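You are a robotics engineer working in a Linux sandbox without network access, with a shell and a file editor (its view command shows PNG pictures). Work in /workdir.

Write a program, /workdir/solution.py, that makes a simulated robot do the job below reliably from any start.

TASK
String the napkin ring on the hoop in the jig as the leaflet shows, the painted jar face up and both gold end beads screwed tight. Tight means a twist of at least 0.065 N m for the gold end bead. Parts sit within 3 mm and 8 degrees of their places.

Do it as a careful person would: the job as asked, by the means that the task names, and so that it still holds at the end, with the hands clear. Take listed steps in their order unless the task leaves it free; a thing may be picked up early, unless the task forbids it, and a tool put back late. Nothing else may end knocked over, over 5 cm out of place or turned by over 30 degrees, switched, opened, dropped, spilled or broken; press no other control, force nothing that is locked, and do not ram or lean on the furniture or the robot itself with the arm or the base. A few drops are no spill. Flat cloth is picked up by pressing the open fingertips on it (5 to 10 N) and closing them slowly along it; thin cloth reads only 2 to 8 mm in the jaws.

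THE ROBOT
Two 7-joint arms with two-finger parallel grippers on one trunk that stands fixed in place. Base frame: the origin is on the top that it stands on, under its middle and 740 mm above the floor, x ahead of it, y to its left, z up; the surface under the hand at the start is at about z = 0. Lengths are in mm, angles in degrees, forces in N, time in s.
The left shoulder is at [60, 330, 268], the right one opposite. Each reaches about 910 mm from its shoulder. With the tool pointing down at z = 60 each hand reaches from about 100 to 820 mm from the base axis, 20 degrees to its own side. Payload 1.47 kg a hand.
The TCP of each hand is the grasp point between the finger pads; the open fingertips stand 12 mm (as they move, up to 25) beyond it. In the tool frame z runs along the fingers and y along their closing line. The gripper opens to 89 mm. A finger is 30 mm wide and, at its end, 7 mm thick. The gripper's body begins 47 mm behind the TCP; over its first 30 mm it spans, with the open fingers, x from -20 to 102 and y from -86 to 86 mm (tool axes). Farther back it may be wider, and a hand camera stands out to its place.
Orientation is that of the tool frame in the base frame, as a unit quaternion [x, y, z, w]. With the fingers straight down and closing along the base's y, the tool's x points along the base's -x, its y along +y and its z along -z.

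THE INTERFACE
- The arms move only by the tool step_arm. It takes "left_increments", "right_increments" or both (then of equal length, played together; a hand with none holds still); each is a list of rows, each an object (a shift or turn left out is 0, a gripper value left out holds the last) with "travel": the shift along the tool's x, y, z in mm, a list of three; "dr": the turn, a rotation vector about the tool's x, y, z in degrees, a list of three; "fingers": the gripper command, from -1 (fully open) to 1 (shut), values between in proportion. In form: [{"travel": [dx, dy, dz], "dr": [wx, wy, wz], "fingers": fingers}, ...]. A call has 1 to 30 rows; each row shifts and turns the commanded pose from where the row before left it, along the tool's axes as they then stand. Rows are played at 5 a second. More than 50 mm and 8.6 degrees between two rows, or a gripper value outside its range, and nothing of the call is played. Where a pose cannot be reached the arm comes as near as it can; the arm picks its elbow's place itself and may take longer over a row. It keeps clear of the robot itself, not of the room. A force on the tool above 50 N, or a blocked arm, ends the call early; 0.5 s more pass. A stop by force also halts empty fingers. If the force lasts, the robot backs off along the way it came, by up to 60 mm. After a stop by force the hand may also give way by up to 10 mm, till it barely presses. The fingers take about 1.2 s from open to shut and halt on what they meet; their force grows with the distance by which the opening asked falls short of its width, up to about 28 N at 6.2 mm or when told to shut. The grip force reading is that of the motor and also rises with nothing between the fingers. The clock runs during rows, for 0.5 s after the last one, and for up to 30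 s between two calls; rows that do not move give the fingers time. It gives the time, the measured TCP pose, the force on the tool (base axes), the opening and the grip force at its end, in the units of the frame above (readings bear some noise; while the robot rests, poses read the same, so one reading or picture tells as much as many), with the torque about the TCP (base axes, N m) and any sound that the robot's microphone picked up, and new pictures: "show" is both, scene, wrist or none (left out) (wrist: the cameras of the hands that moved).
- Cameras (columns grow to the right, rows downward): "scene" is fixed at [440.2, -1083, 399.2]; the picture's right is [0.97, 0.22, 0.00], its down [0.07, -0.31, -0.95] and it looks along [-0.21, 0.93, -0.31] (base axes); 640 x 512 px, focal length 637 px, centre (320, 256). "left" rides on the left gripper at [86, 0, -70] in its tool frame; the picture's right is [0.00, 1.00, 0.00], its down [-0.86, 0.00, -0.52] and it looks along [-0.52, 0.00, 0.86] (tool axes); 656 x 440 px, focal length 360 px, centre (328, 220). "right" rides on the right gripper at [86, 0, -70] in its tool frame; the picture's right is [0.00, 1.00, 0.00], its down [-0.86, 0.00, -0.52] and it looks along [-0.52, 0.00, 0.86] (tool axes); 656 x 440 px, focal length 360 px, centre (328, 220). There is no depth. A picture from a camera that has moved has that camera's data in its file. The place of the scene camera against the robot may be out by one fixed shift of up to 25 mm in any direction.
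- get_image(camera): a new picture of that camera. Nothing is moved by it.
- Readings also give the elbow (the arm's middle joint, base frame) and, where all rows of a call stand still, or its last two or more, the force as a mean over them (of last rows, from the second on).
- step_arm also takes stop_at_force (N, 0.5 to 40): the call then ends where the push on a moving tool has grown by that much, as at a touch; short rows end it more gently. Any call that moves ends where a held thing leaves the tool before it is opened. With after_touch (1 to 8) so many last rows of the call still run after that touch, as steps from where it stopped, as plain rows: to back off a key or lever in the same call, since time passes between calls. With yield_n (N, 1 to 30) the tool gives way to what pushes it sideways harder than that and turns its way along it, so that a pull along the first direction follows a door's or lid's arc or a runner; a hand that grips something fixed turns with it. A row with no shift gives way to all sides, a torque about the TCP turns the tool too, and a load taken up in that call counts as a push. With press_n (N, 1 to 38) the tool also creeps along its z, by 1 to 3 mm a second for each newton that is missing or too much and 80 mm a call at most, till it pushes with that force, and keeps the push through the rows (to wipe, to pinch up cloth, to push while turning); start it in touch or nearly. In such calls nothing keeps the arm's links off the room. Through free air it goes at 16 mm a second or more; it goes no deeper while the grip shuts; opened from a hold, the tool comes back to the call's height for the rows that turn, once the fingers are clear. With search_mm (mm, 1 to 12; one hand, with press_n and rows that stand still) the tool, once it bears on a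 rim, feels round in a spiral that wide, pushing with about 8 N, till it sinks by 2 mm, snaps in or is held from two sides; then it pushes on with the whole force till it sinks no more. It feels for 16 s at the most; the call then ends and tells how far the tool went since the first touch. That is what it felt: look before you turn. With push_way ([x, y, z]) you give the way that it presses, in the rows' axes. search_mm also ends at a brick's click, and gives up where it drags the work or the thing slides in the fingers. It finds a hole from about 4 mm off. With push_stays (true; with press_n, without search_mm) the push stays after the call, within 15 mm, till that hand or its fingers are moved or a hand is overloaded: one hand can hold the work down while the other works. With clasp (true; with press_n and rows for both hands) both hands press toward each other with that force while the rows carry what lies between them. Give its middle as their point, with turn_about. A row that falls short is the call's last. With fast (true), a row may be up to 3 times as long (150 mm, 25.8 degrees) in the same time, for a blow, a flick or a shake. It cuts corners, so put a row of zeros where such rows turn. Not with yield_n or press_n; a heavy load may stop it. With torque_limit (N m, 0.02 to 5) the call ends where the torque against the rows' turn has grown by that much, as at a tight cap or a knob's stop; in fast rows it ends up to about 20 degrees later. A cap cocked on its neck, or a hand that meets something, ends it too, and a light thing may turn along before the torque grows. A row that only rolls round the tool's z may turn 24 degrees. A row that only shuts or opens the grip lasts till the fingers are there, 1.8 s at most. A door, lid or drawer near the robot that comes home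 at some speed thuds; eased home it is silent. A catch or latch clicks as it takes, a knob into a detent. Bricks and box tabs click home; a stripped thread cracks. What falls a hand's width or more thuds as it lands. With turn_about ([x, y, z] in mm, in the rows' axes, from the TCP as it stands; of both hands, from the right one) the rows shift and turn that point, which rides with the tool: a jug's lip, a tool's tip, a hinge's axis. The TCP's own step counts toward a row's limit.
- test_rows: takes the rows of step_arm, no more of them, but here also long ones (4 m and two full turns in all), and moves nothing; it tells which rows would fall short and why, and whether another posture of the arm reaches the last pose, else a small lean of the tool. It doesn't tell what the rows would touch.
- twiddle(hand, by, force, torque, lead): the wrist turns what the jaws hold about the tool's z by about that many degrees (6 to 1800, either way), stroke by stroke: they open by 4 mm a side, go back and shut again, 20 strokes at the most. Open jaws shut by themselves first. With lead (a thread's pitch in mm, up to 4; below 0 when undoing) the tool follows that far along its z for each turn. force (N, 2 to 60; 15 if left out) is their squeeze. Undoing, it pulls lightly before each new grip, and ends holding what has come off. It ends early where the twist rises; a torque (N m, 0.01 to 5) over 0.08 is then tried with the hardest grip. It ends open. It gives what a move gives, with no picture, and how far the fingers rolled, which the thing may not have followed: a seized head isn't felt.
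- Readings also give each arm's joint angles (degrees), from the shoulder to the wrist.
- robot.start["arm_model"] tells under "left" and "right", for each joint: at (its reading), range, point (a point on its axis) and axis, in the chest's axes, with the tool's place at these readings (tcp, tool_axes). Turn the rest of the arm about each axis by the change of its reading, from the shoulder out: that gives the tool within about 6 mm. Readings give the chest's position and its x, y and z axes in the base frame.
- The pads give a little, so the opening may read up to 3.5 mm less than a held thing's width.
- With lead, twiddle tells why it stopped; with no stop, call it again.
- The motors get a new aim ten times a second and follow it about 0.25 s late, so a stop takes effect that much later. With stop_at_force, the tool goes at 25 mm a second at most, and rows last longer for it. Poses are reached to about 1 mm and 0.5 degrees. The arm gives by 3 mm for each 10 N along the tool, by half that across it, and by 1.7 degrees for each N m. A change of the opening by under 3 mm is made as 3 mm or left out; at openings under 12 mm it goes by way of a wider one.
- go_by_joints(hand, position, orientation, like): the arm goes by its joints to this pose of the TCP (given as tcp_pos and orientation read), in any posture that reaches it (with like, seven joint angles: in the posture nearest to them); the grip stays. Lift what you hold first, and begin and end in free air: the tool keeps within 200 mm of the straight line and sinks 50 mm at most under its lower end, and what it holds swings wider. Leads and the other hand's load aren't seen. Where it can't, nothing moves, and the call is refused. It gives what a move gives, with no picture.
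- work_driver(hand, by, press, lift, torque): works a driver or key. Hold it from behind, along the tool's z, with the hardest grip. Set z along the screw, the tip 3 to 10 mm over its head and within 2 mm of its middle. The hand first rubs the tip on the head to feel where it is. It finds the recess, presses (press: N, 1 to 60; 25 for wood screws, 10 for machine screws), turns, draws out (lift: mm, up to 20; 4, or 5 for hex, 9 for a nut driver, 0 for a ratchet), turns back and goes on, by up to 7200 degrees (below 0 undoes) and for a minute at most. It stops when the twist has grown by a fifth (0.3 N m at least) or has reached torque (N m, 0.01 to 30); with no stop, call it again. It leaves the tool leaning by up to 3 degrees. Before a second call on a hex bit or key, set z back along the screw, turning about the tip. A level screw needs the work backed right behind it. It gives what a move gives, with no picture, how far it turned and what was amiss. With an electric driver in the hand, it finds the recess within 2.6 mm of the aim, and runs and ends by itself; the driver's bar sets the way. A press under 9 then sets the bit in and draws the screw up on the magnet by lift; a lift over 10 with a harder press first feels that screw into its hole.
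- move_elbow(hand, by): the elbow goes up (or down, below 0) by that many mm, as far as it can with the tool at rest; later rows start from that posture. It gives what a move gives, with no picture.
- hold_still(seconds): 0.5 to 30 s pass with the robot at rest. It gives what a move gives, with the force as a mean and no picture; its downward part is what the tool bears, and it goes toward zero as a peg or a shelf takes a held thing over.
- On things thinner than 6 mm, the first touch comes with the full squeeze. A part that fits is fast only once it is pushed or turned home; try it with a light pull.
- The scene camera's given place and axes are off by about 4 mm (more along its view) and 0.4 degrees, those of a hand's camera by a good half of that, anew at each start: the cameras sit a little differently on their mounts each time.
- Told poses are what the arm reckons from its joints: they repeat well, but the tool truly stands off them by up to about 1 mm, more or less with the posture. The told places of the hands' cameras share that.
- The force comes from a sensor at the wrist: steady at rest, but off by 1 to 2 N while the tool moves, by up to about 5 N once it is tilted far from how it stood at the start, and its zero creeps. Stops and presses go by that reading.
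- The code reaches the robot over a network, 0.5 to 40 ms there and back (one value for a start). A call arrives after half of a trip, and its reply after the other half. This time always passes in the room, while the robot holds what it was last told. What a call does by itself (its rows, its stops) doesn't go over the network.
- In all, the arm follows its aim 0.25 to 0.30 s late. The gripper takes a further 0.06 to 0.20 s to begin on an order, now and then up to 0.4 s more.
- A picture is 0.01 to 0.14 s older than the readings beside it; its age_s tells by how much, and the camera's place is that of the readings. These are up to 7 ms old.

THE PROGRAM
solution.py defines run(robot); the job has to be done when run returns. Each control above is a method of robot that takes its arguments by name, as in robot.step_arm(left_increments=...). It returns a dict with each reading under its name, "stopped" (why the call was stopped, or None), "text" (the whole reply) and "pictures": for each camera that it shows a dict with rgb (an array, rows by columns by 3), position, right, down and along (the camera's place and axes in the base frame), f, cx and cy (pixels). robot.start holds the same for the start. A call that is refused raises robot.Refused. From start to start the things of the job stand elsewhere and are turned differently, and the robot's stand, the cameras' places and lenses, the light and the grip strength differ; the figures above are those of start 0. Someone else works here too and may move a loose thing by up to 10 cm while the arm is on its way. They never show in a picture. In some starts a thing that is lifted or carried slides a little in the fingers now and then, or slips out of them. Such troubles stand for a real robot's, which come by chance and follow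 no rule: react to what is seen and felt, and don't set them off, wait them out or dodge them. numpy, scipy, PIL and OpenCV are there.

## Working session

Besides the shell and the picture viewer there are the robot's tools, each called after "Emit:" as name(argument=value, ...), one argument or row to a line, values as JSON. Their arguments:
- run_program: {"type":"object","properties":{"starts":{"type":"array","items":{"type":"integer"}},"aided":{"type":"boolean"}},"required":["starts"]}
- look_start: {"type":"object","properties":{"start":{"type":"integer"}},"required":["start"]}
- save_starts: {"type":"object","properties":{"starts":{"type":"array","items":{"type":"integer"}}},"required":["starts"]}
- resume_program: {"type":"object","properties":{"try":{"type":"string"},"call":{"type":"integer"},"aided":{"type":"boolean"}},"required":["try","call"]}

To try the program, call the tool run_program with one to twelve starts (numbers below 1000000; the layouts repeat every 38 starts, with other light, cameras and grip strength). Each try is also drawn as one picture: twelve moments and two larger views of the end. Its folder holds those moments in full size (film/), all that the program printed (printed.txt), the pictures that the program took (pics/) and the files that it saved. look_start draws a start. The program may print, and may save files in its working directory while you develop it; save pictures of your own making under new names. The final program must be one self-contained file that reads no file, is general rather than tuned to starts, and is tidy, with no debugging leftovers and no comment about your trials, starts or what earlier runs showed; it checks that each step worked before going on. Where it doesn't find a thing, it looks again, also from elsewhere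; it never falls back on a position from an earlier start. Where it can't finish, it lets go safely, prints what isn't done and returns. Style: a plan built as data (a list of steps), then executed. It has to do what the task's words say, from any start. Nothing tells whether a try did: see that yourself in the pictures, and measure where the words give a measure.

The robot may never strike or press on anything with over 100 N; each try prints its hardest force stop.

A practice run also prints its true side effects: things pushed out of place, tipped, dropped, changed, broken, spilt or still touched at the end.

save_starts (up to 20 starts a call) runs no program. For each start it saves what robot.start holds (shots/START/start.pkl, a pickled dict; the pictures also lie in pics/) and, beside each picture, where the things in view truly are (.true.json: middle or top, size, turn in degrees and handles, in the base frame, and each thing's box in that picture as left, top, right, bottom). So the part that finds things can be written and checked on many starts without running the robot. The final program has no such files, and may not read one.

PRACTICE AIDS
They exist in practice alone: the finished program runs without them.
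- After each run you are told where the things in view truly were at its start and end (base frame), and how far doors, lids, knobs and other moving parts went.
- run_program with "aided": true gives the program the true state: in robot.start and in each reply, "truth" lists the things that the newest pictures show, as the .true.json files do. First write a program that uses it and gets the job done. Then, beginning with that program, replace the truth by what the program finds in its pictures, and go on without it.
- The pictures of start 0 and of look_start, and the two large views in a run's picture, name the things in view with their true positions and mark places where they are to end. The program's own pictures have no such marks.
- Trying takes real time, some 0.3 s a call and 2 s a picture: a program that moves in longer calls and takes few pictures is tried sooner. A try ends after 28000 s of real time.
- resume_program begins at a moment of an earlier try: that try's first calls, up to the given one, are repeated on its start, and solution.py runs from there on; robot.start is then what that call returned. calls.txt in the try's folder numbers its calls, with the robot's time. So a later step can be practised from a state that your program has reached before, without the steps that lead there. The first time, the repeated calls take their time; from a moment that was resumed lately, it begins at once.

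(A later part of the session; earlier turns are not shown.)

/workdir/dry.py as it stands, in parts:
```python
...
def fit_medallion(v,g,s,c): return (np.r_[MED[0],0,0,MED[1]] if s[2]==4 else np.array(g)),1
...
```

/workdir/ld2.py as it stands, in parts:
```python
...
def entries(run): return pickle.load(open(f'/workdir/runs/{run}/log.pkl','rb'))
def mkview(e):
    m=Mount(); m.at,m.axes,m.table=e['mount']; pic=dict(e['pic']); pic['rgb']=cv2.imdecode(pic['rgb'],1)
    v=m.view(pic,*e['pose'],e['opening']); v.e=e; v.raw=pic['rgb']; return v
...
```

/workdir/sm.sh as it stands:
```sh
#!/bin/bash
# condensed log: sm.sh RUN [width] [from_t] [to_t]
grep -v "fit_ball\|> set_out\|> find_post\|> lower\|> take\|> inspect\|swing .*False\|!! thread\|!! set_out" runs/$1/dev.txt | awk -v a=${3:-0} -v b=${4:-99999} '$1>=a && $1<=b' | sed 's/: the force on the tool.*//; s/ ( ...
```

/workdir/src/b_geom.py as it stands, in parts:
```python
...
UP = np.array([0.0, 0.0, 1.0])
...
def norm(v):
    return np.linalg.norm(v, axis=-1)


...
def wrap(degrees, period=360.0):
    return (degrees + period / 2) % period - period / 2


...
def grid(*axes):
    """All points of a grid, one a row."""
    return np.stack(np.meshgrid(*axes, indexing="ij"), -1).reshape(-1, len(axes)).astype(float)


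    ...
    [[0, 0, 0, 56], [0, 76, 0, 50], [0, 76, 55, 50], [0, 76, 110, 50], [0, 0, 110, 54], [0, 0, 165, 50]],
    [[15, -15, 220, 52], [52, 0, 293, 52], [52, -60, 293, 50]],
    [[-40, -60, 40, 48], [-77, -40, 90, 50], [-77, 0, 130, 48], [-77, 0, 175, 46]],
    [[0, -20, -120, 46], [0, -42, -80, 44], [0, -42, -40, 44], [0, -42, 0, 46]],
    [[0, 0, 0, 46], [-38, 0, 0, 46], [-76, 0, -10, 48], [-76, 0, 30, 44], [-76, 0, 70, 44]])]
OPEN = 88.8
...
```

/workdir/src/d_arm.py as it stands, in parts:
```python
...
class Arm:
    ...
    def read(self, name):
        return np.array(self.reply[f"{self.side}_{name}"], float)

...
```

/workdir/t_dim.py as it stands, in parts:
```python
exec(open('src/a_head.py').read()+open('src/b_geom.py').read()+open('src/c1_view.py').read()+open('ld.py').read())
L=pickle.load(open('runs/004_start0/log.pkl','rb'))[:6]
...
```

View /workdir/v/e.png

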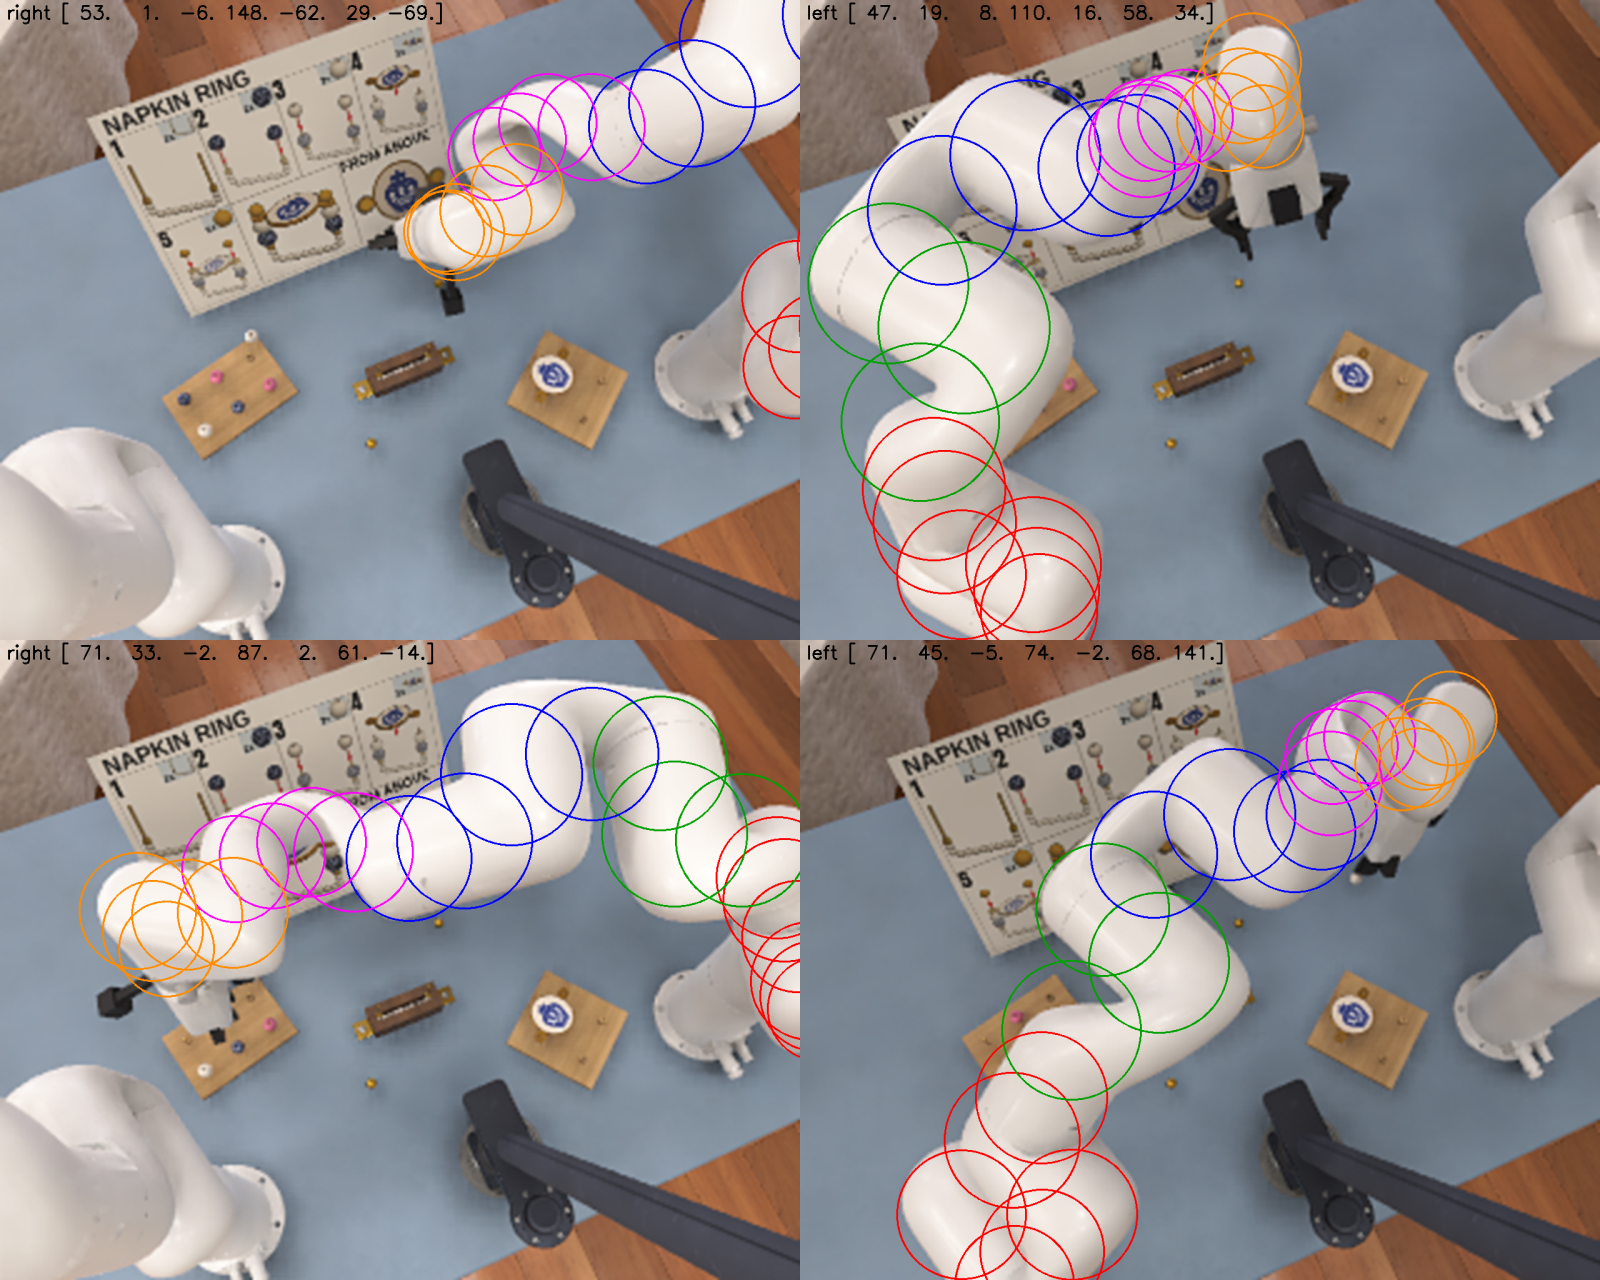

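```bash
cd /workdir; python - <<'E'
s=open('src/b_geom.py').read()
s=s.replace("[[15, -15, 220, 52], [52, 0, 293, 52], [52, -60, 293, 50]],","[[15, -5, 220, 52], [52, 8, 293, 54], [52, -62, 293, 52]],")
s=s.replace("[[-40, -60, 40, 48], [-77, -40, 90, 50], [-77, 0, 130, 48], [-77, 0, 175, 46]],","[[-40, -65, 40, 48], [-77, -58, 85, 52], [-77, 0, 85, 50], [-77, 0, 130, 48], [-77, 0, 175, 46]],")
s=s.replace("[[0, -20, -120, 46], [0, -42, -80, 44], [0, -42, -40, 44], [0, -42, 0, 46]],","[[0, -18, -120, 46], [0, -44, -80, 44], [0, -46, -40, 44], [0, -44, 0, 47]],")
s=s.replace("[[0, 0, 0, 46], [-38, 0, 0, 46],","[[0, 6, 0, 48], [-38, 0, 0, 46],")
open('src/b_geom.py','w').write(s)
E
for s in 23 29; do awk '/> mount/{f=1} f' runs/035_start$s/dev.txt | grep -v "spot_ball\|fit_ball\|find_hole" | sed 's/: the force on the tool.*//; s/  */ /g; s/\[ /[/g; s/ \]/]/g' | awk '/> thread gold/{c++} c<1' | cut -c1-250 | head -75; done
```

```text
 497 #316 > mount 
 497 #316 > set_out medallion (0)
 497 #316 > inspect_medallion medallion[324. 105. 24.] yaw 24.0
 510 #325 = fit_medallion (v66 v67) [324. 106.5 13. 0. 0. 16.] (3 3 4 5 5 8) .. -> ([323.85 104.6 25.15 0.56 0.32 22.43] 0.77) TRUE jar medal [324, 105, 22] y-157 t0
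 510 #325 < inspect_medallion -> True 
 510 #325 < set_out -> (Hold(medallion[323.8 104.6 25.1] yaw 22.4 left y-158/l0 at[0. 0. 11.4] then 0.0 direct)) 
 510 #325 > take Hold(medallion[323.8 104.6 25.1] yaw 22.4 left y-158/l0 at[0. 0. 11.4] then 0.0 direct)
 516 #329 = fit_medallion (v68) [323.85 104.6 25.15 0. 0. 22.43] (2 2 0.50 2 2 3) (0) -> ([323.94 104.38 24.67 -0.32 -0.4 22.44] 0.93) TRUE jar medal [324, 105, 22] y-157 t0
 522 #331 = feel left [323.94 104.38 36.05] -> False p[324. 104.3 35.9] F[0.3 0.4 0.1] Mz0.030 w74.5 
 526 #333 < take -> None p[323.6 104.5 94.] F[0.1 0.5 -0.4] Mz0.020 w57.7 at[0.03 0. 11.33]
 526 #333 > find_post left y179/l0 medallion 0
 530 #339 = spot_post (v69 v70) [500.56 79.13 81.] 72 -> ([500.41 78.68 81.] 0.71) 
 530 #339 < find_post -> [500.41 78.68 81.] 
 530 #339 > find_post left y179/l0 medallion 1
 533 #343 = spot_post (v71 v72) [570.64 79.27 81.] 72 -> ([570.44 78.77 81.] 0.63) 
 533 #343 < find_post -> [570.44 78.77 81.] 
 534 #345 = fit_medallion (v73) [535.2 78.7 127.97 0. 0. -1.03] (3 3 3 1 6 4) .. -> ([535.11 78.74 129.43 -2.04 0.06 -2.65] 0.60) TRUE jar medal [536, 79, 128] y-175 t3
 535 #346 = swing left y-178/l-0 -> False y-178/l-0 p[535.2 78.7 139.] F[0.3 0.2 -0.2] Mz0.030 w57.3 
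 535 #346 > lower [535.42 78.72 81.] [-0.07 -0.04 9.87]
 538 #348 = weight left -> -0.20 
 541 #349 = feel left [535.51 78.69 78.67] -> True p[535.7 77.9 94.6] F[0.1 0.4 0.5] Mz0.020 w57.3 stopped in row 11 (left hand)
 543 #351 = weight left -> 0.10 
 546 #354 = weight left -> 0.20 
 548 #355 = feel left [534.21 78.65 78.67] -> True p[534.4 78.2 94.8] F[0.3 0.6 0.5] Mz0.030 w57.3 stopped in row 11 (left hand)
 550 #357 = weight left -> 0.30 
 554 #360 = weight left -> -0.10 
 556 #361 = feel left [536.81 78.73 78.67] -> True p[536.7 78.6 94.6] F[0.4 0.5 0.7] Mz0.030 w57.3 stopped in row 11 (left hand)
 558 #363 = weight left -> 0.10 
 561 #366 = weight left -> -0.10 
 564 #367 = feel left [535.47 79.99 78.67] -> True p[535.8 79.8 94.7] F[0.4 0.5 0.4] Mz0.030 w57.3 stopped in row 10 (left hand)
 566 #369 = weight left -> -0.00 
 569 #372 = weight left -> 0.20 
 572 #373 = feel left [535.55 77.39 78.67] -> True p[535.8 77.3 94.7] F[0.4 0.5 0.8] Mz0.030 w57.3 stopped in row 10 (left hand)
 574 #375 = weight left -> 0.10 
 575 #376 !! lower the medallion part doesn't go down the post
 575 #376 !! mount the medallion part doesn't go down the post
 576 #377 > put_down 
 588 #382 = feel left [480.02 240.01 9.33] -> True p[479.8 240. 22.4] F[0.4 0.5 0.4] Mz0.030 w57.3 stopped in row 22 (left hand)
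 592 #384 > on_hoop 
 598 #391 = fit_medallion (v74 v75) [535.42 78.72 74.8 0. 0. 0.07] (2 2 2 4 2 2) .. -> ([533.87 79.97 75.57 4.1 1.82 -0.49] 0.46) TRUE brass hoo [535, 80, 46] y180 t0
 598 #391 < on_hoop -> False 
 598 #391 > mount 
 598 #391 > set_out medallion (0)
 598 #391 > inspect_medallion medallion[480. 240. 4.2] yaw -150.0
 609 #399 = fit_medallion (v76 v77) [478.5 238.5 4. 0. 0. 40.] (3 3 4 5 5 8) .. -> ([478.41 238.93 4.73 0.92 -0.2 39.97] 0.91) TRUE jar medal [478, 240, 2] y40 t0
 609 #399 < inspect_medallion -> True 
 609 #399 < set_out -> (Hold(medallion[478.4 238.9 4.7] yaw 40.0 left y-140/l0 at[0. 0. 17.5] then 0.0 direct)) 
 609 #399 > take Hold(medallion[478.4 238.9 4.7] yaw 40.0 left y-140/l0 at[0. 0. 17.5] then 0.0 direct)
 612 #402 = fit_medallion (v78) [478.41 238.93 4.73 0. 0. 39.97] (2 2 0.50 2 2 3) (0) -> ([478.29 238.79 4.31 -0. -0.23 39.81] 0.99) TRUE jar medal [478, 240, 2] y40 t0
 618 #404 = feel left [478.29 238.79 21.76] -> False p[478.1 238.7 21.6] F[0.2 0.6 0.1] Mz0.040 w73.7 
 622 #406 < take -> None p[477.9 239.1 79.8] F[0.1 0.3 0.] Mz0.040 w57.7 at[0.16 -0. 17.89]
 622 #406 > find_post left y179/l0 medallion 0
 626 #411 = spot_post (v79 v80) [500.41 78.68 81.] 72 -> ([500.76 78.78 81.] 0.71) 
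 626 #411 < find_post -> [500.76 78.78 81.] 
 626 #411 > find_post left y179/l0 medallion 1
 628 #415 = spot_post (v81 v82) [570.44 78.77 81.] 72 -> ([570.59 78.57 81.] 0.62) 
 628 #415 < find_post -> [570.59 78.57 81.] 
 630 #417 = fit_medallion (v83) [535.89 78.73 120.81 0. 0. -1.03] (3 3 3 1 6 4) .. -> ([535.13 78.74 120.15 0.06 0.31 -1.13] 0.74) TRUE jar medal [536, 80, 118] y-1 t0
 631 #418 = swing left y180/l0 -> False y180/l1 p[535.3 78.8 139.2] F[0.1 0.4 -0.3] Mz0.030 w57.7 
 631 #418 > lower [535.67 78.67 81.] [-0.61 0.01 18.55]
 633 #420 = weight left -> -0.00 
 638 #421 = feel left [536.14 78.64 87.35] -> True p[535.7 78.5 93.4] F[0. 0.7 0.6] Mz0.040 w57.7 stopped in row 23 (left hand)
 641 #423 > on_hoop 
 645 #428 = fit_medallion (v84 v85) [535.67 78.67 74.8 0. 0. -0.18] (2 2 2 4 2 2) .. -> ([536.77 78.75 76.83 2.31 3.44 -0.97] 0.75) TRUE jar medal [536, 80, 73] y0 t0
 645 #428 < on_hoop -> True 
 527 #323 > mount 
 527 #323 > set_out medallion (0)
 527 #323 > inspect_medallion medallion[432. 174. 24.] yaw 16.0
 545 #335 = fit_medallion (v66 v67) [435. 175.5 13. 0. 0. 12.] (3 3 4 5 5 8) .. -> ([434.48 173.39 24.76 0.93 0.71 16.47] 0.73) TRUE jar medal [434, 173, 22] y-164 t0
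 545 #335 < inspect_medallion -> True 
 545 #335 < set_out -> (Hold(medallion[434.5 173.4 24.8] yaw 16.5 left y-164/l0 at[0. 0. 11.4] then 0.0 direct)) 
 545 #335 > take Hold(medallion[434.5 173.4 24.8] yaw 16.5 left y-164/l0 at[0. 0. 11.4] then 0.0 direct)
 552 #339 = fit_medallion (v68) [434.48 173.39 24.76 0. 0. 16.47] (2 2 0.50 2 2 3) (0) -> ([433.84 173.11 24.24 0.24 -0.02 16.38] 0.96) TRUE jar medal [434, 173, 22] y-164 t0
 557 #341 = feel left [433.84 173.11 35.62] -> False p[434. 173.2 36.1] F[0.2 -0.4 -0.2] Mz0.010 w74.0 
 561 #343 < take -> None p[434. 173. 94.] F[0.3 -0.3 -0.4] Mz0.000 w57.2 at[-0.34 -0. 11.96]
 561 #343 > find_post left y180/l0 medallion 0
 564 #348 = spot_post (v69 v70) [500.3 79.95 81.] 72 -> ([500.3 79.6 81.] 0.69) 
 564 #348 < find_post -> [500.3 79.6 81.] 
 564 #348 > find_post left y180/l0 medallion 1
 567 #352 = spot_post (v71 v72) [570.25 80. 81.] 72 -> ([570.15 80.05 81.] 0.67) 
 567 #352 < find_post -> [570.15 80.05 81.] 
 568 #354 = fit_medallion (v73) [534.61 80.2 126.74 0. 0. 0.] (3 3 3 1 6 4) .. -> ([534. 80.02 127.91 1.58 0.32 -1.03] 0.52) TRUE jar medal [535, 80, 127] y-175 t1
 570 #355 = swing left y-179/l1 -> False y-179/l0 p[535.1 79.8 138.6] F[0.3 -0.4 -0.4] Mz0.000 w57.2 
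 570 #355 > lower [535.22 79.82 81.] [-0.95 0.18 10.78]
 572 #357 = weight left -> 0.40 
 575 #358 = feel left [536.06 80.02 79.59] -> True p[536.1 79.4 95.1] F[0.2 -0.2 0.5] Mz-0.010 w57.2 stopped in row 11 (left hand)
 577 #360 = weight left -> 0.40 
 580 #363 = weight left -> 0.40 
 583 #364 = feel left [534.76 79.99 79.59] -> True p[534.7 79.1 95.1] F[0.4 -0.1 0.2] Mz0.010 w57.2 stopped in row 11 (left hand)
 585 #366 = weight left -> 0.50 
 588 #369 = weight left -> 0.40 
 591 #370 = feel left [537.36 80.06 79.59] -> True p[537.3 79.7 95.1] F[0.1 -0.3 0.2] Mz-0.010 w57.2 stopped in row 11 (left hand)
 593 #372 = weight left -> 0.50 
 596 #375 = weight left -> 0.50 
 599 #376 = feel left [536.03 81.32 79.59] -> True p[535.9 81.1 95.] F[0.1 -0.2 0.3] Mz0.000 w57.2 stopped in row 11 (left hand)
 601 #378 = weight left -> 0.50 
 604 #381 = weight left -> 0.40 
 607 #382 = feel left [536.1 78.72 79.59] -> True p[536.1 78.5 94.9] F[0.3 -0.3 0.3] Mz-0.010 w57.2 stopped in row 11 (left hand)
 609 #384 = weight left -> 0.60 
 610 #385 !! lower the medallion part doesn't go down the post
 610 #385 !! mount the medallion part doesn't go down the post
 611 #386 > put_down 
 624 #391 = feel left [227.66 -84. 9.96] -> True p[227.5 -84.3 22.2] F[0.4 -0.2 0.] Mz0.010 w57.2 stopped in row 23 (left hand)
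 627 #393 > on_hoop 
 636 #401 = fit_medallion (v74 v75) [535.22 79.82 74.8 0. 0. 0.37] (2 2 2 4 2 2) .. -> ([535.89 79.73 74.76 -1.5 -1.21 -0.97] 0.35) TRUE brass hoo [535, 80, 46] y-180 t0
 636 #401 < on_hoop -> False 
 636 #401 > mount 
 636 #401 > set_out medallion (0)
 636 #401 > inspect_medallion medallion[228. -84. 4.2] yaw 180.0
 649 #410 = fit_medallion (v76 v77) [226.5 -85.5 4. 0. 0. 8.] (3 3 4 5 5 8) .. -> ([227.24 -84.47 4.71 1.4 0.2 8.04] 0.72) TRUE jar medal [227, -84, 2] y8 t0
 649 #410 < inspect_medallion -> True 
 649 #410 < set_out -> (Hold(medallion[227.2 -84.5 4.7] yaw 8.0 left y-172/l0 at[0. 0. 17.5] then 0.0 direct)) 
 649 #410 > take Hold(medallion[227.2 -84.5 4.7] yaw 8.0 left y-172/l0 at[0. 0. 17.5] then 0.0 direct)
 652 #413 = fit_medallion (v78) [227.24 -84.47 4.71 0. 0. 8.04] (2 2 0.50 2 2 3) (0) -> ([226.92 -84.32 4.36 0.03 -0.26 8.2] 0.98) TRUE jar medal [227, -84, 2] y8 t0
 657 #415 = feel left [226.92 -84.32 21.83] -> False p[226.5 -84.6 22.1] F[0.2 -0.3 -0.4] Mz0.000 w74.0 
 662 #417 < take -> None p[227. -83.6 79.6] F[0.2 -0.3 -0.5] Mz0.000 w57.6 at[0.35 -0. 17.94]
 662 #417 > find_post left y180/l0 medallion 0
 668 #423 = spot_post (v79 v80) [500.3 79.6 81.] 72 -> ([500.05 79.9 81.] 0.68) 
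 668 #423 < find_post -> [500.05 79.9 81.] 
 668 #423 > find_post left y180/l0 medallion 1
 671 #427 = spot_post (v81 v82) [570.15 80.05 81.] 72 -> ([570.25 80. 81.] 0.66) 
 671 #427 < find_post -> [570.25 80. 81.] 
 673 #429 = fit_medallion (v83) [536.19 79.4 121.26 0. 0. 0.] (3 3 3 1 6 4) .. -> ([535.07 79.36 120.43 0.21 0.68 0.18] 0.74) TRUE jar medal [536, 80, 119] y0 t0
 674 #430 = swing left y180/l1 -> False y180/l1 p[535.6 79.4 139.2] F[0.2 -0.2 -0.5] Mz0.010 w57.6 
 674 #430 > lower [535.15 79.95 81.] [-0.77 0.04 18.77]
 677 #432 = weight left -> 0.30 
 683 #433 = feel left [535.66 79.99 87.58] -> True p[536. 79.6 93.1] F[-0.2 -0.2 0.3] Mz0.000 w57.6 stopped in row 24 (left hand)
 686 #435 > on_hoop 
 690 #440 = fit_medallion (v84 v85) [535.15 79.95 74.8 0. 0. 0.08] (2 2 2 4 2 2) .. -> ([536.25 79.96 75.77 4.77 -1.24 0.45] 0.83) TRUE jar medal [536, 80, 73] y0 t0
 690 #440 < on_hoop -> True 
```

```bash
cd /workdir; grep -h "(3 3 3 1 6 4)" runs/029*/dev.txt runs/035*/dev.txt | sed 's/  */ /g; s/\[ /[/g; s/ \]/]/g; s/(3 3 3 1 6 4) .. //' | cut -c1-200; sed -n '75,132p' src/c3_close.py; grep -n "def fit_outline" -A42 src/c1_view.py
```

```text
 740 #473 = fit_medallion (v82) [535.3 80.1 123.75 0. 0. 0.11] -> ([534.61 80.08 122.85 0.07 0.64 0.04] 0.72) TRUE jar medal [536, 80, 122] y-180 t0
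 810 #534 = fit_medallion (v96) [220.56 34.75 123.49 0. 0. -89.84] -> ([220.47 35.14 123.88 -0.15 0.54 -90.37] 0.67) TRUE jar medal [220, 34, 122] y-90 t0
 888 #554 = fit_medallion (v97) [236.18 -280. 121.69 0. 0. -42.96] -> ([237.95 -281.77 123.39 0.05 -1.04 -43.08] 0.70) TRUE jar medal [238, -280, 119] y-43 t0
 776 #479 = fit_medallion (v80) [535.62 80.55 125.37 0. 0. 178.74] -> ([535.65 80.63 125.4 -0.77 0.65 178.4] 0.67) TRUE jar medal [535, 80, 124] y178 t0
 1063 #674 = fit_medallion (v105) [307.93 -208.59 124.34 0. 0. -45.65] -> ([307.68 -208.55 124.37 -0.36 0.42 -45.82] 0.68) TRUE jar medal [309, -209, 123] y-46 t0
 1079 #673 = fit_medallion (v106) [235.96 -279.58 121.91 0. 0. -45.65] -> ([236.76 -280.37 123.5 0.13 -1.04 -45.63] 0.70) TRUE jar medal [236, -279, 119] y134 t0
 736 #480 = fit_medallion (v88) [272.39 -244.85 123.71 0. 0. -45.54] -> ([271.96 -244.48 122.8 -0.23 0.4 -45.65] 0.70) TRUE jar medal [272, -245, 121] y-45 t0
 534 #345 = fit_medallion (v73) [535.2 78.7 127.97 0. 0. -1.03] -> ([535.11 78.74 129.43 -2.04 0.06 -2.65] 0.60) TRUE jar medal [536, 79, 128] y-175 t3
 630 #417 = fit_medallion (v83) [535.89 78.73 120.81 0. 0. -1.03] -> ([535.13 78.74 120.15 0.06 0.31 -1.13] 0.74) TRUE jar medal [536, 80, 118] y-1 t0
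 568 #354 = fit_medallion (v73) [534.61 80.2 126.74 0. 0. 0.] -> ([534. 80.02 127.91 1.58 0.32 -1.03] 0.52) TRUE jar medal [535, 80, 127] y-175 t1
 673 #429 = fit_medallion (v83) [536.19 79.4 121.26 0. 0. 0.] -> ([535.07 79.36 120.43 0.21 0.68 0.18] 0.74) TRUE jar medal [536, 80, 119] y0 t0
 538 #347 = fit_medallion (v70) [271.28 -243.32 128.01 0. 0. -44.56] -> ([270.61 -242.77 127.02 -0.17 0.46 -44.62] 0.65) TRUE jar medal [271, -243, 125] y-45 t0
 490 #319 = fit_medallion (v69) [272.69 -243.92 127.56 0. 0. -45.39] -> ([273.57 -244.75 129.38 -0.24 -0.85 -45.34] 0.61) TRUE jar medal [273, -244, 126] y-46 t0
 604 #385 = fit_medallion (v73) [272.25 -243.74 128.74 0. 0. -44.31] -> ([273.78 -245.29 131.03 -0.32 -1.16 -43.94] 0.63) TRUE jar medal [273, -245, 127] y-44 t1
 617 #395 = fit_medallion (v78) [272.61 -244.7 126.5 0. 0. -45.8] -> ([271.23 -243.4 125.71 -0.6 0.21 -45.39] 0.68) TRUE jar medal [272, -244, 124] y-45 t0
        across, band = 6.3 * np.arcsin(cosines), np.abs(cosines) < 0.93
        waves = [(band * np.cos(n * across) * around ** n) @ light / weight.sum() for n in (1, 2)]
        spins = np.exp(2j * np.pi * np.arange(24) / 24)
        score = -np.real(np.outer(waves[0], spins) + np.outer(waves[1], spins ** 2)).min(1)
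    else:
        cap = (cosines if kind == "gold" else np.abs(cosines)) > np.cos(1.5 / MARKS[kind])
        score = -(cap @ light) / (cap @ weight + 0.5 * cap.sum(1) / (1 + (kind != "gold")))
    return WAYS[np.argmax(score)], score.max() / CLEAR_HOLE[kind]


def spot_post(views, guess, low):
    """Where the views best show a post's tip, judged by its stretch above the height low, and how clearly."""
    stretch = np.outer(np.linspace(low, 79, 10) - guess[2], UP)
    images = [np.dstack([cv2.GaussianBlur(view.rgb, (3, 3), 0.6), view.tones[..., 2]]) for view in views]
    best = guess
    for steps in (np.arange(-6, 6.1, 0.3), np.arange(-0.5, 0.51, 0.05)):
        places, score = best + grid(steps, steps, [0]), 0
        for view, image in zip(views, images):
            side = unit(np.cross(UP, view.way_to(guess)))
            shown = {s: view.at_points(places[:, None] + stretch + s * side, image)
                     for s in (-2.7, -1.9, -1.1, 1.1, 1.9, 2.7)}
            for way in (-1, 1):
                inner, outer, beyond = (shown[way * s] for s in (1.1, 1.9, 2.7))
                edge = np.tanh(norm((outer - inner)[..., :3]) / 40) - 0.7 * np.tanh(norm((beyond - outer)[..., :3]) / 40)
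                brass = np.tanh(3 * (outer - inner)[..., 3])
                score += np.nan_to_num(edge + brass).mean(1) / (4 * len(views))
        index = np.argmax(score - 0.004 * norm(places - guess) ** 2)
        best = places[index]
    return best, score[index]


def placed(x):
    """The point and the axes that six numbers stand for: x, y, z, roll, pitch, yaw."""
    return x[:3], turn("z", x[5]) @ turn("y", x[4]) @ turn("x", x[3])


def medallion_outline(views, x):
    """Where the painted face and the eyelets show when the middle of the medallion's top is placed at x."""
    at, axes = placed(x)
    face, arc = ring(48), ring(24)[ring(24)[:, 0] > -0.6]
    points = np.vstack([face * [25.45, 27.45, 0], EYELETS[0] - 7.25 * arc, EYELETS[1] + 7.25 * arc])
    out = np.vstack([face, -arc, arc])
    along, outlines = 0.3 * np.cross(UP, out), []
    for view in views:
        wall = (np.sum(out * ((view.at - at) @ axes - points), 1) > 0) & (np.arange(len(out)) >= len(face))
        edge = points - np.outer(wall, THICKNESS * UP)
        outlines.append((view.project(at + edge @ axes.T), view.project(at + (edge + along) @ axes.T)))
    return outlines


def fit_medallion(views, guess, spread, changes):
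    """The medallion's place as six numbers, tried from a guess with each change, and the share of its outline."""
    def fit(start, reaches):
        return fit_outline(lambda x: medallion_outline(views, x), [view.rgb for view in views],
                           start, spread, reaches, 2.5)

    best, _ = max((fit(guess + change, (7, 4, 2)) for change in changes), key=lambda found: found[1])
    return fit(best, (2, 1.5))
85:def fit_outline(outline, images, guess, spread, reaches, weak, rising=False):
86-    """Fits an outline to the edges in images. outline(x) gives, for each image, the pixel places of
87-    its points and of points a little further along it. Returns x and the share of points on an edge."""
88-    x, guess, spread = (np.array(a, float) for a in (guess, guess, spread))
89-    for reach in reaches:
90-        targets, normals, weights = [], [], []
91-        for image, (uv, further) in zip(images, outline(x)):
92-            normal = unit(further - uv) @ [[0, -1], [1, 0]]
93-            offset, strength = find_edges(image, uv, normal, reach, rising)
94-            targets.append(uv + offset[:, None] * normal)
95-            normals.append(normal)
96-            weights.append(np.clip(strength / weak - 1, 0, 1))
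97-        targets, normals, weights = map(np.concatenate, (targets, normals, weights))
98-
99-        def misses(x):
100-            return np.sum((np.vstack([uv for uv, _ in outline(x)]) - targets) * normals, 1)
101-
102-        miss = misses(x)
103-        slopes = np.column_stack([(misses(x + step) - miss) / step.sum() for step in np.diag(spread) * 0.01])
104-        change = np.zeros(len(x))
105-        for width in np.geomspace(reach, 0.15 * reach + 0.2, 8):
106-            weighted = slopes.T * weights / (1 + ((miss + slopes @ change) / width) ** 2) ** 2
107-            change = -np.linalg.solve(weighted @ slopes + np.diag(spread ** -2.0),
108-                                      weighted @ miss + (x - guess) / spread ** 2)
109-        x = x + change
110-    return x, np.mean((np.abs(misses(x)) < 0.9) & (weights > 0))
111-
112-
113-class Mount:
114-    """How the camera truly sits on the hand, found from where the open fingers show in its pictures."""
115-
116-    EDGES = np.array([[[15, -52.29, 2], [15, -52.22, 9.5]],
117-                      [[15, -50.5, 11.05], [15, -47, 11.05]],
118-                      [[11, -44.4, 10.7], [-10, -44.4, 10.6]],
119-                      [[-14.06, -44.4, 6], [-14.02, -44.4, -12]]], float)
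120-
121-    def __init__(self):
122-        self.at, self.axes, self.table, self.known = CAMERA_AT, CAMERA_AXES, None, False
123-
124-    @staticmethod
125-    def placed(x):
126-        return CAMERA_AT + x[:3], CAMERA_AXES @ Rotation.from_rotvec(x[3:], degrees=True).as_matrix()
127-
```

```bash
cd /workdir; cat > t_y.py <<'E'
exec(open("ld2.py").read())
ims=[]
for a in sys.argv[1:]:
    run,i=a.split(':'); v=mkview(entries(run)[int(i)])
    ims.append(cv2.resize(v.raw[110:400,130:530,::-1],None,fx=2,fy=2,interpolation=cv2.INTER_CUBIC))
ims+= [np.zeros_like(ims[0])]*(len(ims)%2)
cv2.imwrite('v/e.png',np.vstack([np.hstack(ims[i:i+2]) for i in range(0,len(ims),2)]))
E
timeout 100 python t_y.py 035_start23:73 035_start29:73 035_start23:68 035_start23:83
```

```text
(no output)
```

View /workdir/v/e.png

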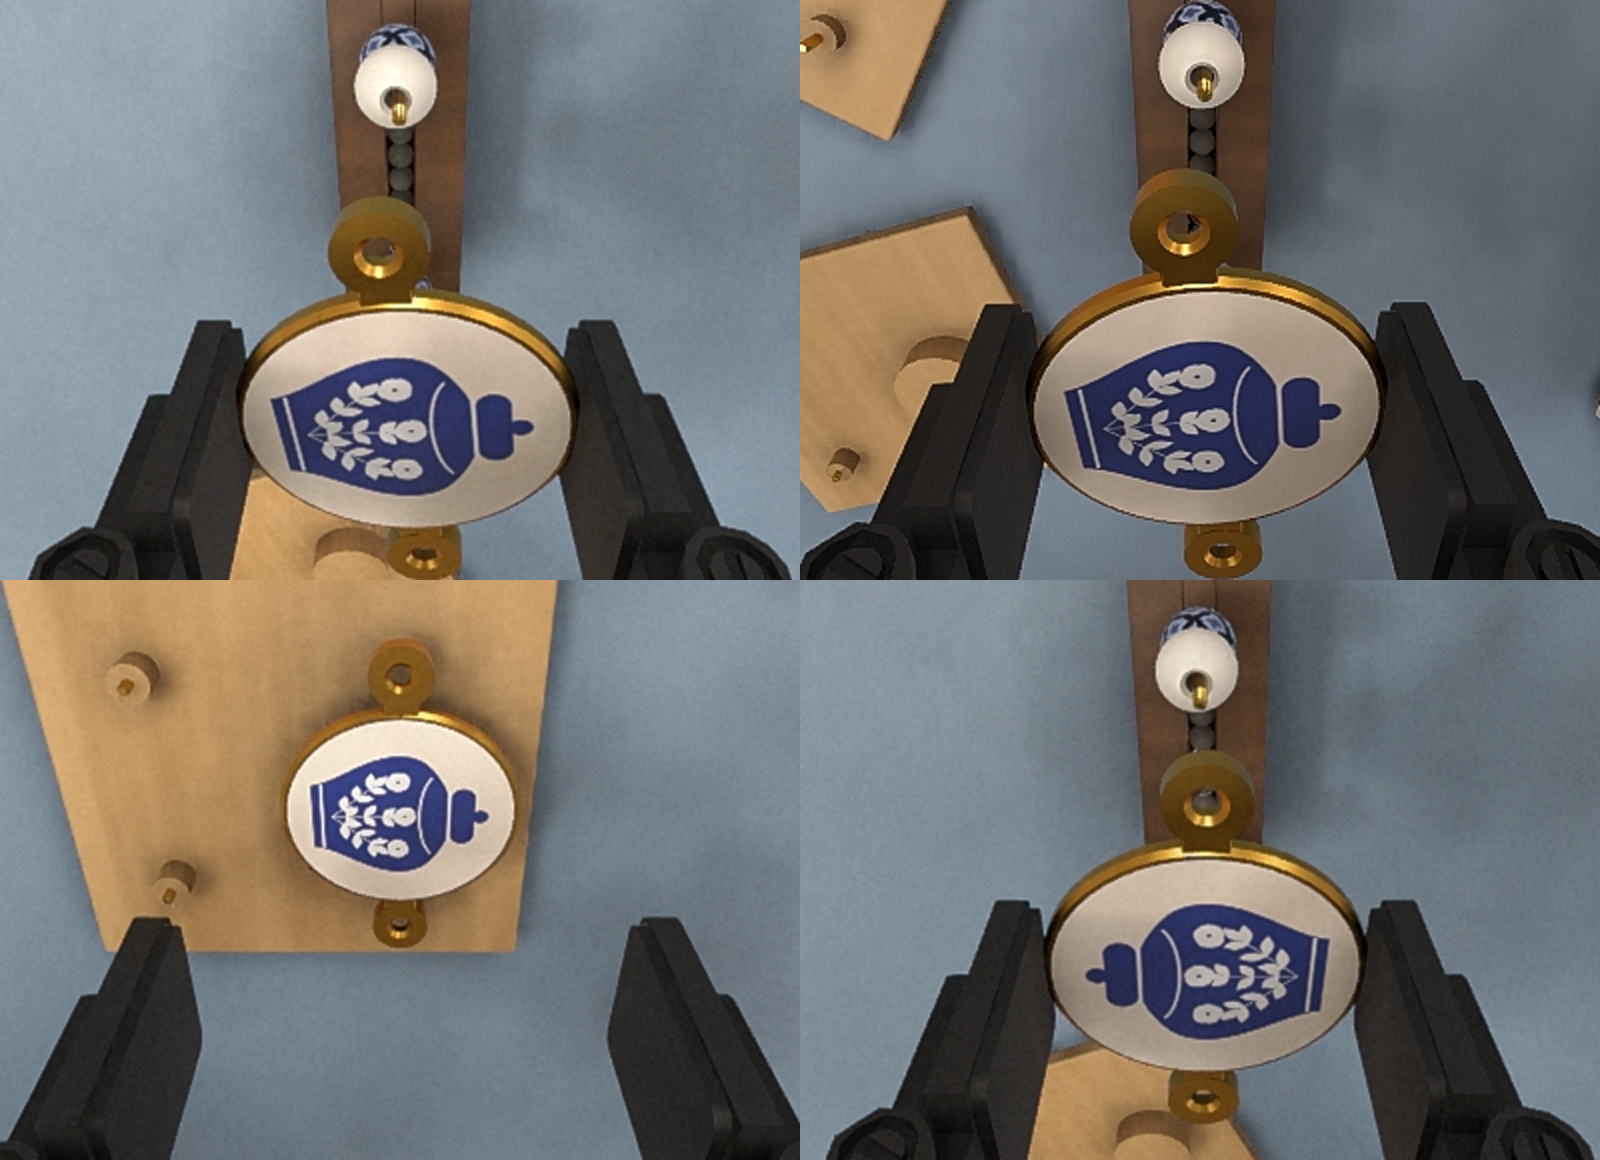

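```bash
cd /workdir; cat > t_z.py <<'E'
exec(open("ld2.py").read())
import re,time
for d in sorted(glob.glob('runs/029*/dev.txt')+glob.glob('runs/035*/dev.txt')):
    run=d.split('/')[1]; E=None
    for l in open(d):
        if '(3 3 3 1 6 4)' not in l: continue
        E=E or entries(run); i=int(re.search(r'\(v(\d+)\)',l)[1]); g=np.array(re.search(r'\) \[(.*?)\]',l)[1].split(),float)
        v=mkview(E[i]); p,R=E[i]['pose']
        T=[t for t in E[i]['truth'] if 'jar' in t['name']][0]
        s=f"{run} true x {(np.array(T['centre'])-p)@R[:,0]:5.1f} z {(np.array(T['centre'])+2*UP-p)@R[:,2]:5.1f} yaw {wrap(T['yaw']-g[5],180):4.1f} guess {((g[:3]-p)@R)[[0,2]].round(1)}"
        for spread in ((3,3,3,2,6,8),(0.7,0.7,3,2,6,8)):
            t=time.time()
            ch=grid([-3,0,3],[0],[-3,0],[0],[-8,0,8],[-6,0,6]); ch[:,:3]=ch[:,:1]*R[:,0]+ch[:,2:3]*UP
            if spread[0]<1: ch=grid([0],[0],[-3,0,3],[0],[-8,0,8],[-6,0,6])
            x,share=fit_medallion([v],g,spread,ch)
            s+=f" | {((x[:3]-p)@R).round(1)} r{x[3]:.1f} p{x[4]:.1f} y{x[5]-g[5]:.1f} s{share:.2f}"
        print(s,f'{time.time()-t:.1f}s')
E
timeout 300 python t_z.py
```

```text
029_start41 true x   0.5 z  14.8 yaw -0.1 guess [-0.2 15.1] | [-0.9  0.  16. ] r0.1 p0.6 y-0.1 s0.72 | [-0.8  0.  15.9] r0.1 p0.6 y-0.1 s0.72 0.3s
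029_start42 true x   1.4 z  14.5 yaw -0.2 guess [ 0.6 15. ] | [ 0.3  0.1 14.6] r-0.2 p0.5 y-0.5 s0.66 | [ 0.5  0.1 14.4] r-0.3 p0.3 y-0.5 s0.65 0.3s
029_start49 true x   1.4 z  18.0 yaw -0.0 guess [ 0.  17.3] | [ 2.6  0.1 15.5] r0.2 p-1.1 y-0.1 s0.71 | [ 0.3 -0.1 18.1] r0.8 p0.5 y0.3 s0.68 0.3s
029_start50 true x   0.5 z  13.4 yaw -0.7 guess [-0.1 14. ] | [-0.   0.2 13.8] r-0.6 p0.4 y-0.8 s0.67 | [-0.1  0.1 14. ] r-0.9 p0.6 y-0.4 s0.67 0.3s
029_start56 true x   1.3 z  13.6 yaw -0.3 guess [ 0.2 14.3] | [ 0.   0.2 14.2] r-0.4 p0.4 y-0.2 s0.68 | [ 0.1  0.2 14.2] r-0.4 p0.4 y-0.2 s0.68 0.3s
029_start63 true x  -0.7 z  18.3 yaw -0.4 guess [-0.3 17.4] | [ 0.8  0.  15.8] r0.2 p-1.0 y0.0 s0.70 | [ 0.6  0.1 16.1] r0.3 p-0.8 y0.1 s0.74 0.3s
029_start71 true x  -0.6 z  16.2 yaw  0.5 guess [-0.5 15.5] | [ 0.6 -0.2 14.9] r-1.7 p-0.2 y0.0 s0.71 | [-0.8  0.1 16.1] r-0.4 p0.2 y-0.1 s0.68 0.3s
035_start23 true x   0.8 z   9.3 yaw  6.0 guess [ 0.  11.3] | [ 1.6 -0.   8.6] r-2.4 p0.1 y6.5 s0.71 | [-0.1 -0.1  9.9] r-3.3 p0.5 y6.6 s0.68 0.3s
035_start23 true x   0.2 z  18.7 yaw  0.0 guess [ 0.2 17.9] | [-0.6  0.  18.5] r0.1 p0.3 y-0.1 s0.73 | [-0.6  0.  18.5] r0.1 p0.3 y-0.1 s0.74 0.3s
035_start29 true x   0.1 z   9.7 yaw  5.0 guess [-0.3 12. ] | [-1.   0.1 10.8] r0.8 p0.3 y5.1 s0.68 | [-0.9  0.1 10.7] r0.8 p0.2 y5.1 s0.70 0.2s
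035_start29 true x   0.2 z  18.2 yaw  0.0 guess [ 0.4 17.9] | [-0.8  0.  18.8] r0.2 p0.7 y0.2 s0.74 | [-0.7  0.  18.7] r0.2 p0.6 y0.2 s0.74 0.3s
035_start34 true x  -1.0 z  12.6 yaw -0.4 guess [-0.6 11.6] | [ 0.9  0.2 10.1] r0.9 p-1.0 y-0.0 s0.67 | [-1.   0.1 12.1] r-0.5 p0.2 y-0.0 s0.68 0.4s
035_start36 true x   0.1 z  11.1 yaw -0.6 guess [-0.1 11.5] | [ 0.7 -0.2 10.4] r-2.2 p-0.3 y-0.0 s0.65 | [-0.2  0.1 11.1] r-1.4 p-0.0 y-0.1 s0.61 0.3s
035_start37 true x   1.5 z  10.6 yaw  0.3 guess [ 0.  10.9] | [2.2 0.  8.6] r-0.4 p-1.2 y0.4 s0.63 | [ 0.  -0.  10.9] r-0.7 p0.2 y0.3 s0.56 0.3s
035_start68 true x  -0.9 z  12.9 yaw  0.8 guess [-0.  12.4] | [-1.9  0.1 13.2] r-0.6 p0.2 y0.4 s0.67 | [ 0.   0.1 11.2] r0.3 p-0.9 y0.6 s0.63 0.3s
```

```bash
cd /workdir; ./sm.sh 035_start23 230 645 830 | grep -v "spot_ball\|find_hole" | head -40; grep -h -A1 "> threaded" runs/029*/dev.txt runs/035*/dev.txt | grep spot_ball | python -c "
import sys,re,numpy as np
for l in sys.stdin:
    m=re.findall(r'\[(.*?)\]',l); a,b=[np.array(x.split(),float) for x in m]
    print(l.split()[6][0],'%.1f/%s'%(np.linalg.norm(a-b),l.split()[-1][:-1]),end='  ')
"
```

```text
 645 #428 = fit_medallion (v84 v85) [535.67 78.67 74.8 0. 0. -0.18] (2 2 2 4 2 2) .. -> ([536.77 78.75 76.83 2.31 3.44 -0.97] 0.75) TRUE jar medal [536, 80, 73] y0 t0
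 645 #428 < on_hoop -> True 
 645 #428 > thread gold 0
 645 #428 < set_out -> (Hold(gold[271. -6. 5.4] left y-180/l0 at[0. 0. 21.7] then 0.0 direct)) 
 653 #433 ## DEVIATED left [64. -1. -13. 142. -10. 34. 58.] -> [120. 1. -62. 143. 1. 37. 57.] got [67. 0. -9. 143. -0. 36. 59.]
 653 #433 ## NOWAY there is no clear way for the arm left [67. 0. -9. 143. -0. 36. 59.] -> [120. 1. -62. 143. 1. 37. 57.] [271. -6. 85.] y180/l0
 653 #433 !! take there is no clear way for the arm
 653 #433 > thread gold 0
 653 #433 < set_out -> (Hold(gold[271. -6. 5.4] left y-150/l0 at[0. 0. 21.7] then 0.0 direct)) 
 660 #435 ## DEVIATED left [66. 0. -8. 143. 0. 37. 73.] -> [120. 1. -62. 143. 1. 37. 87.] got [66. 0. -8. 143. 0. 37. 88.]
 660 #435 ## NOWAY there is no clear way for the arm left [66. 0. -8. 143. 0. 37. 88.] -> [120. 1. -62. 143. 1. 37. 87.] [271. -6. 85.] y-150/l0
 660 #435 !! take there is no clear way for the arm
 660 #435 > thread gold 0
 660 #435 < set_out -> (Hold(gold[271. -6. 5.4] left y-120/l0 at[0. 0. 21.7] then 0.0 direct)) 
 666 #437 ## DEVIATED left [66. 0. -8. 143. 0. 37. 102.] -> [120. 1. -62. 143. 1. 37. 117.] got [65. 0. -7. 143. 0. 36. 118.]
 666 #437 ## NOWAY there is no clear way for the arm left [65. 0. -7. 143. 0. 36. 118.] -> [120. 1. -62. 143. 1. 37. 117.] [271. -6. 85.] y-120/l0
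 666 #437 !! take there is no clear way for the arm
 666 #437 > thread gold 0
 666 #437 < set_out -> (Hold(gold[271. -6. 5.4] left y0/l0 at[0. 0. 21.7] then 0.0 direct)) 
 676 #440 ## DEVIATED left [62. 0. -4. 143. -0. 36. -2.] -> [106. 1. -48. 143. 1. 37. -63.] got [60. 0. -2. 143. -0. 37. -62.]
 679 #442 ## DEVIATED left [59. 0. -1. 143. -0. 36. -82.] -> [100. 1. -42. 143. 1. 37. -103.] got [59. 0. -1. 143. 0. 37. -102.]
 683 #445 ## DEVIATED left [81. -1. -18. 142. 2. 39. -118.] -> [120. 1. -62. 143. 1. 37. -123.] got [78. 0. -20. 143. 1. 36. -122.]
 683 #445 ## NOWAY there is no clear way for the arm left [78. 0. -20. 143. 1. 36. -122.] -> [120. 1. -62. 143. 1. 37. -123.] [271. -6. 85.] y-0/l0
 683 #445 !! take there is no clear way for the arm
 683 #445 > thread gold 0
 683 #445 < set_out -> (Hold(gold[271. -6. 5.4] left y30/l0 at[0. 0. 21.7] then 0.0 direct)) 
 689 #447 ## DEVIATED left [79. -0. -19. 142. -2. 28. -117.] -> [115. -2. -52. 143. -7. 18. -110.] got [79. -1. -17. 142. -4. 19. -112.]
 699 #453 = feel left [270.92 -6.85 27.1] -> False p[270.9 -7.1 27.] F[0.1 0.2 0.] Mz0.040 w25.0 
 702 #455 < take -> None p[271.3 -7.3 85.3] F[0.1 0.4 0.] Mz0.030 w14.0 at[-0.09 0. 21.4]
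 712 #463 = fit_medallion (v87 v88) [535.67 78.67 74.8 0. 0. -0.18] (2 2 0.10 1 0.30 1) .. -> ([536.27 78.29 74.85 0.51 0.11 -0.2] 0.76) TRUE jar medal [536, 80, 73] y0 t0
 712 #463 < find_post -> [501.01 78.6 81.] 
 715 #467 = weight left -> 0.20 
 718 #468 = feel left [501.05 78.69 97.74] -> True p[500.4 78.3 105.4] F[-0.4 0.5 -0.8] Mz0.040 w13.7 row12
 725 #471 > capped gold 0
 737 #479 = feel left [500.83 78.93 101.9] -> False p[501. 79. 102.] F[0.1 0.5 0.1] Mz0.050 w25.0 
 742 #482 < capped -> True 
 742 #482 > tighten 0
 750 #488 = feel left [501. 79.21 101.9] -> False p[501.3 79.1 101.5] F[0. 0.5 -0.3] Mz0.040 w25.0 
b 1.9/2.21  b 3.2/2.20  w 0.9/1.44  w 1.9/1.47  b 1.0/2.07  b 1.1/2.24  w 1.0/1.41  w 1.8/1.39  b 3.6/1.99  b 0.7/1.79  w 0.7/1.38  w 0.9/1.36  b 0.8/2.03  b 0.4/2.27  w 1.5/1.56  w 1.9/1.51  b 1.1/2.00  b 1.8/1.92  w 1.1/1.33  w 1.8/1.36  b 1.3/2.06  b 0.9/2.09  w 0.6/1.42  w 3.2/1.49  b 1.0/2.16  b 0.9/2.32  w 1.0/1.53  w 0.9/1.51  b 0.7/2.23  b 1.0/2.26  w 1.8/1.46  w 1.7/1.44  b 0.7/2.15  b 1.2/2.31  w 1.6/1.46  w 2.0/1.46  b 0.7/2.11  b 0.8/2.24  w 1.4/1.47  w 0.8/1.47  b 4.9/2.02  b 3.8/1.90  b 1.0/2.12  b 0.7/2.36  w 1.8/1.46  w 1.8/1.42  b 0.9/2.19  b 1.5/2.15  w 0.7/1.39  w 2.3/1.41  b 0.0/2.09  b 1.6/1.91  b 0.6/2.14  b 1.5/2.35  w 1.4/1.53  w 1.2/1.54  
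```

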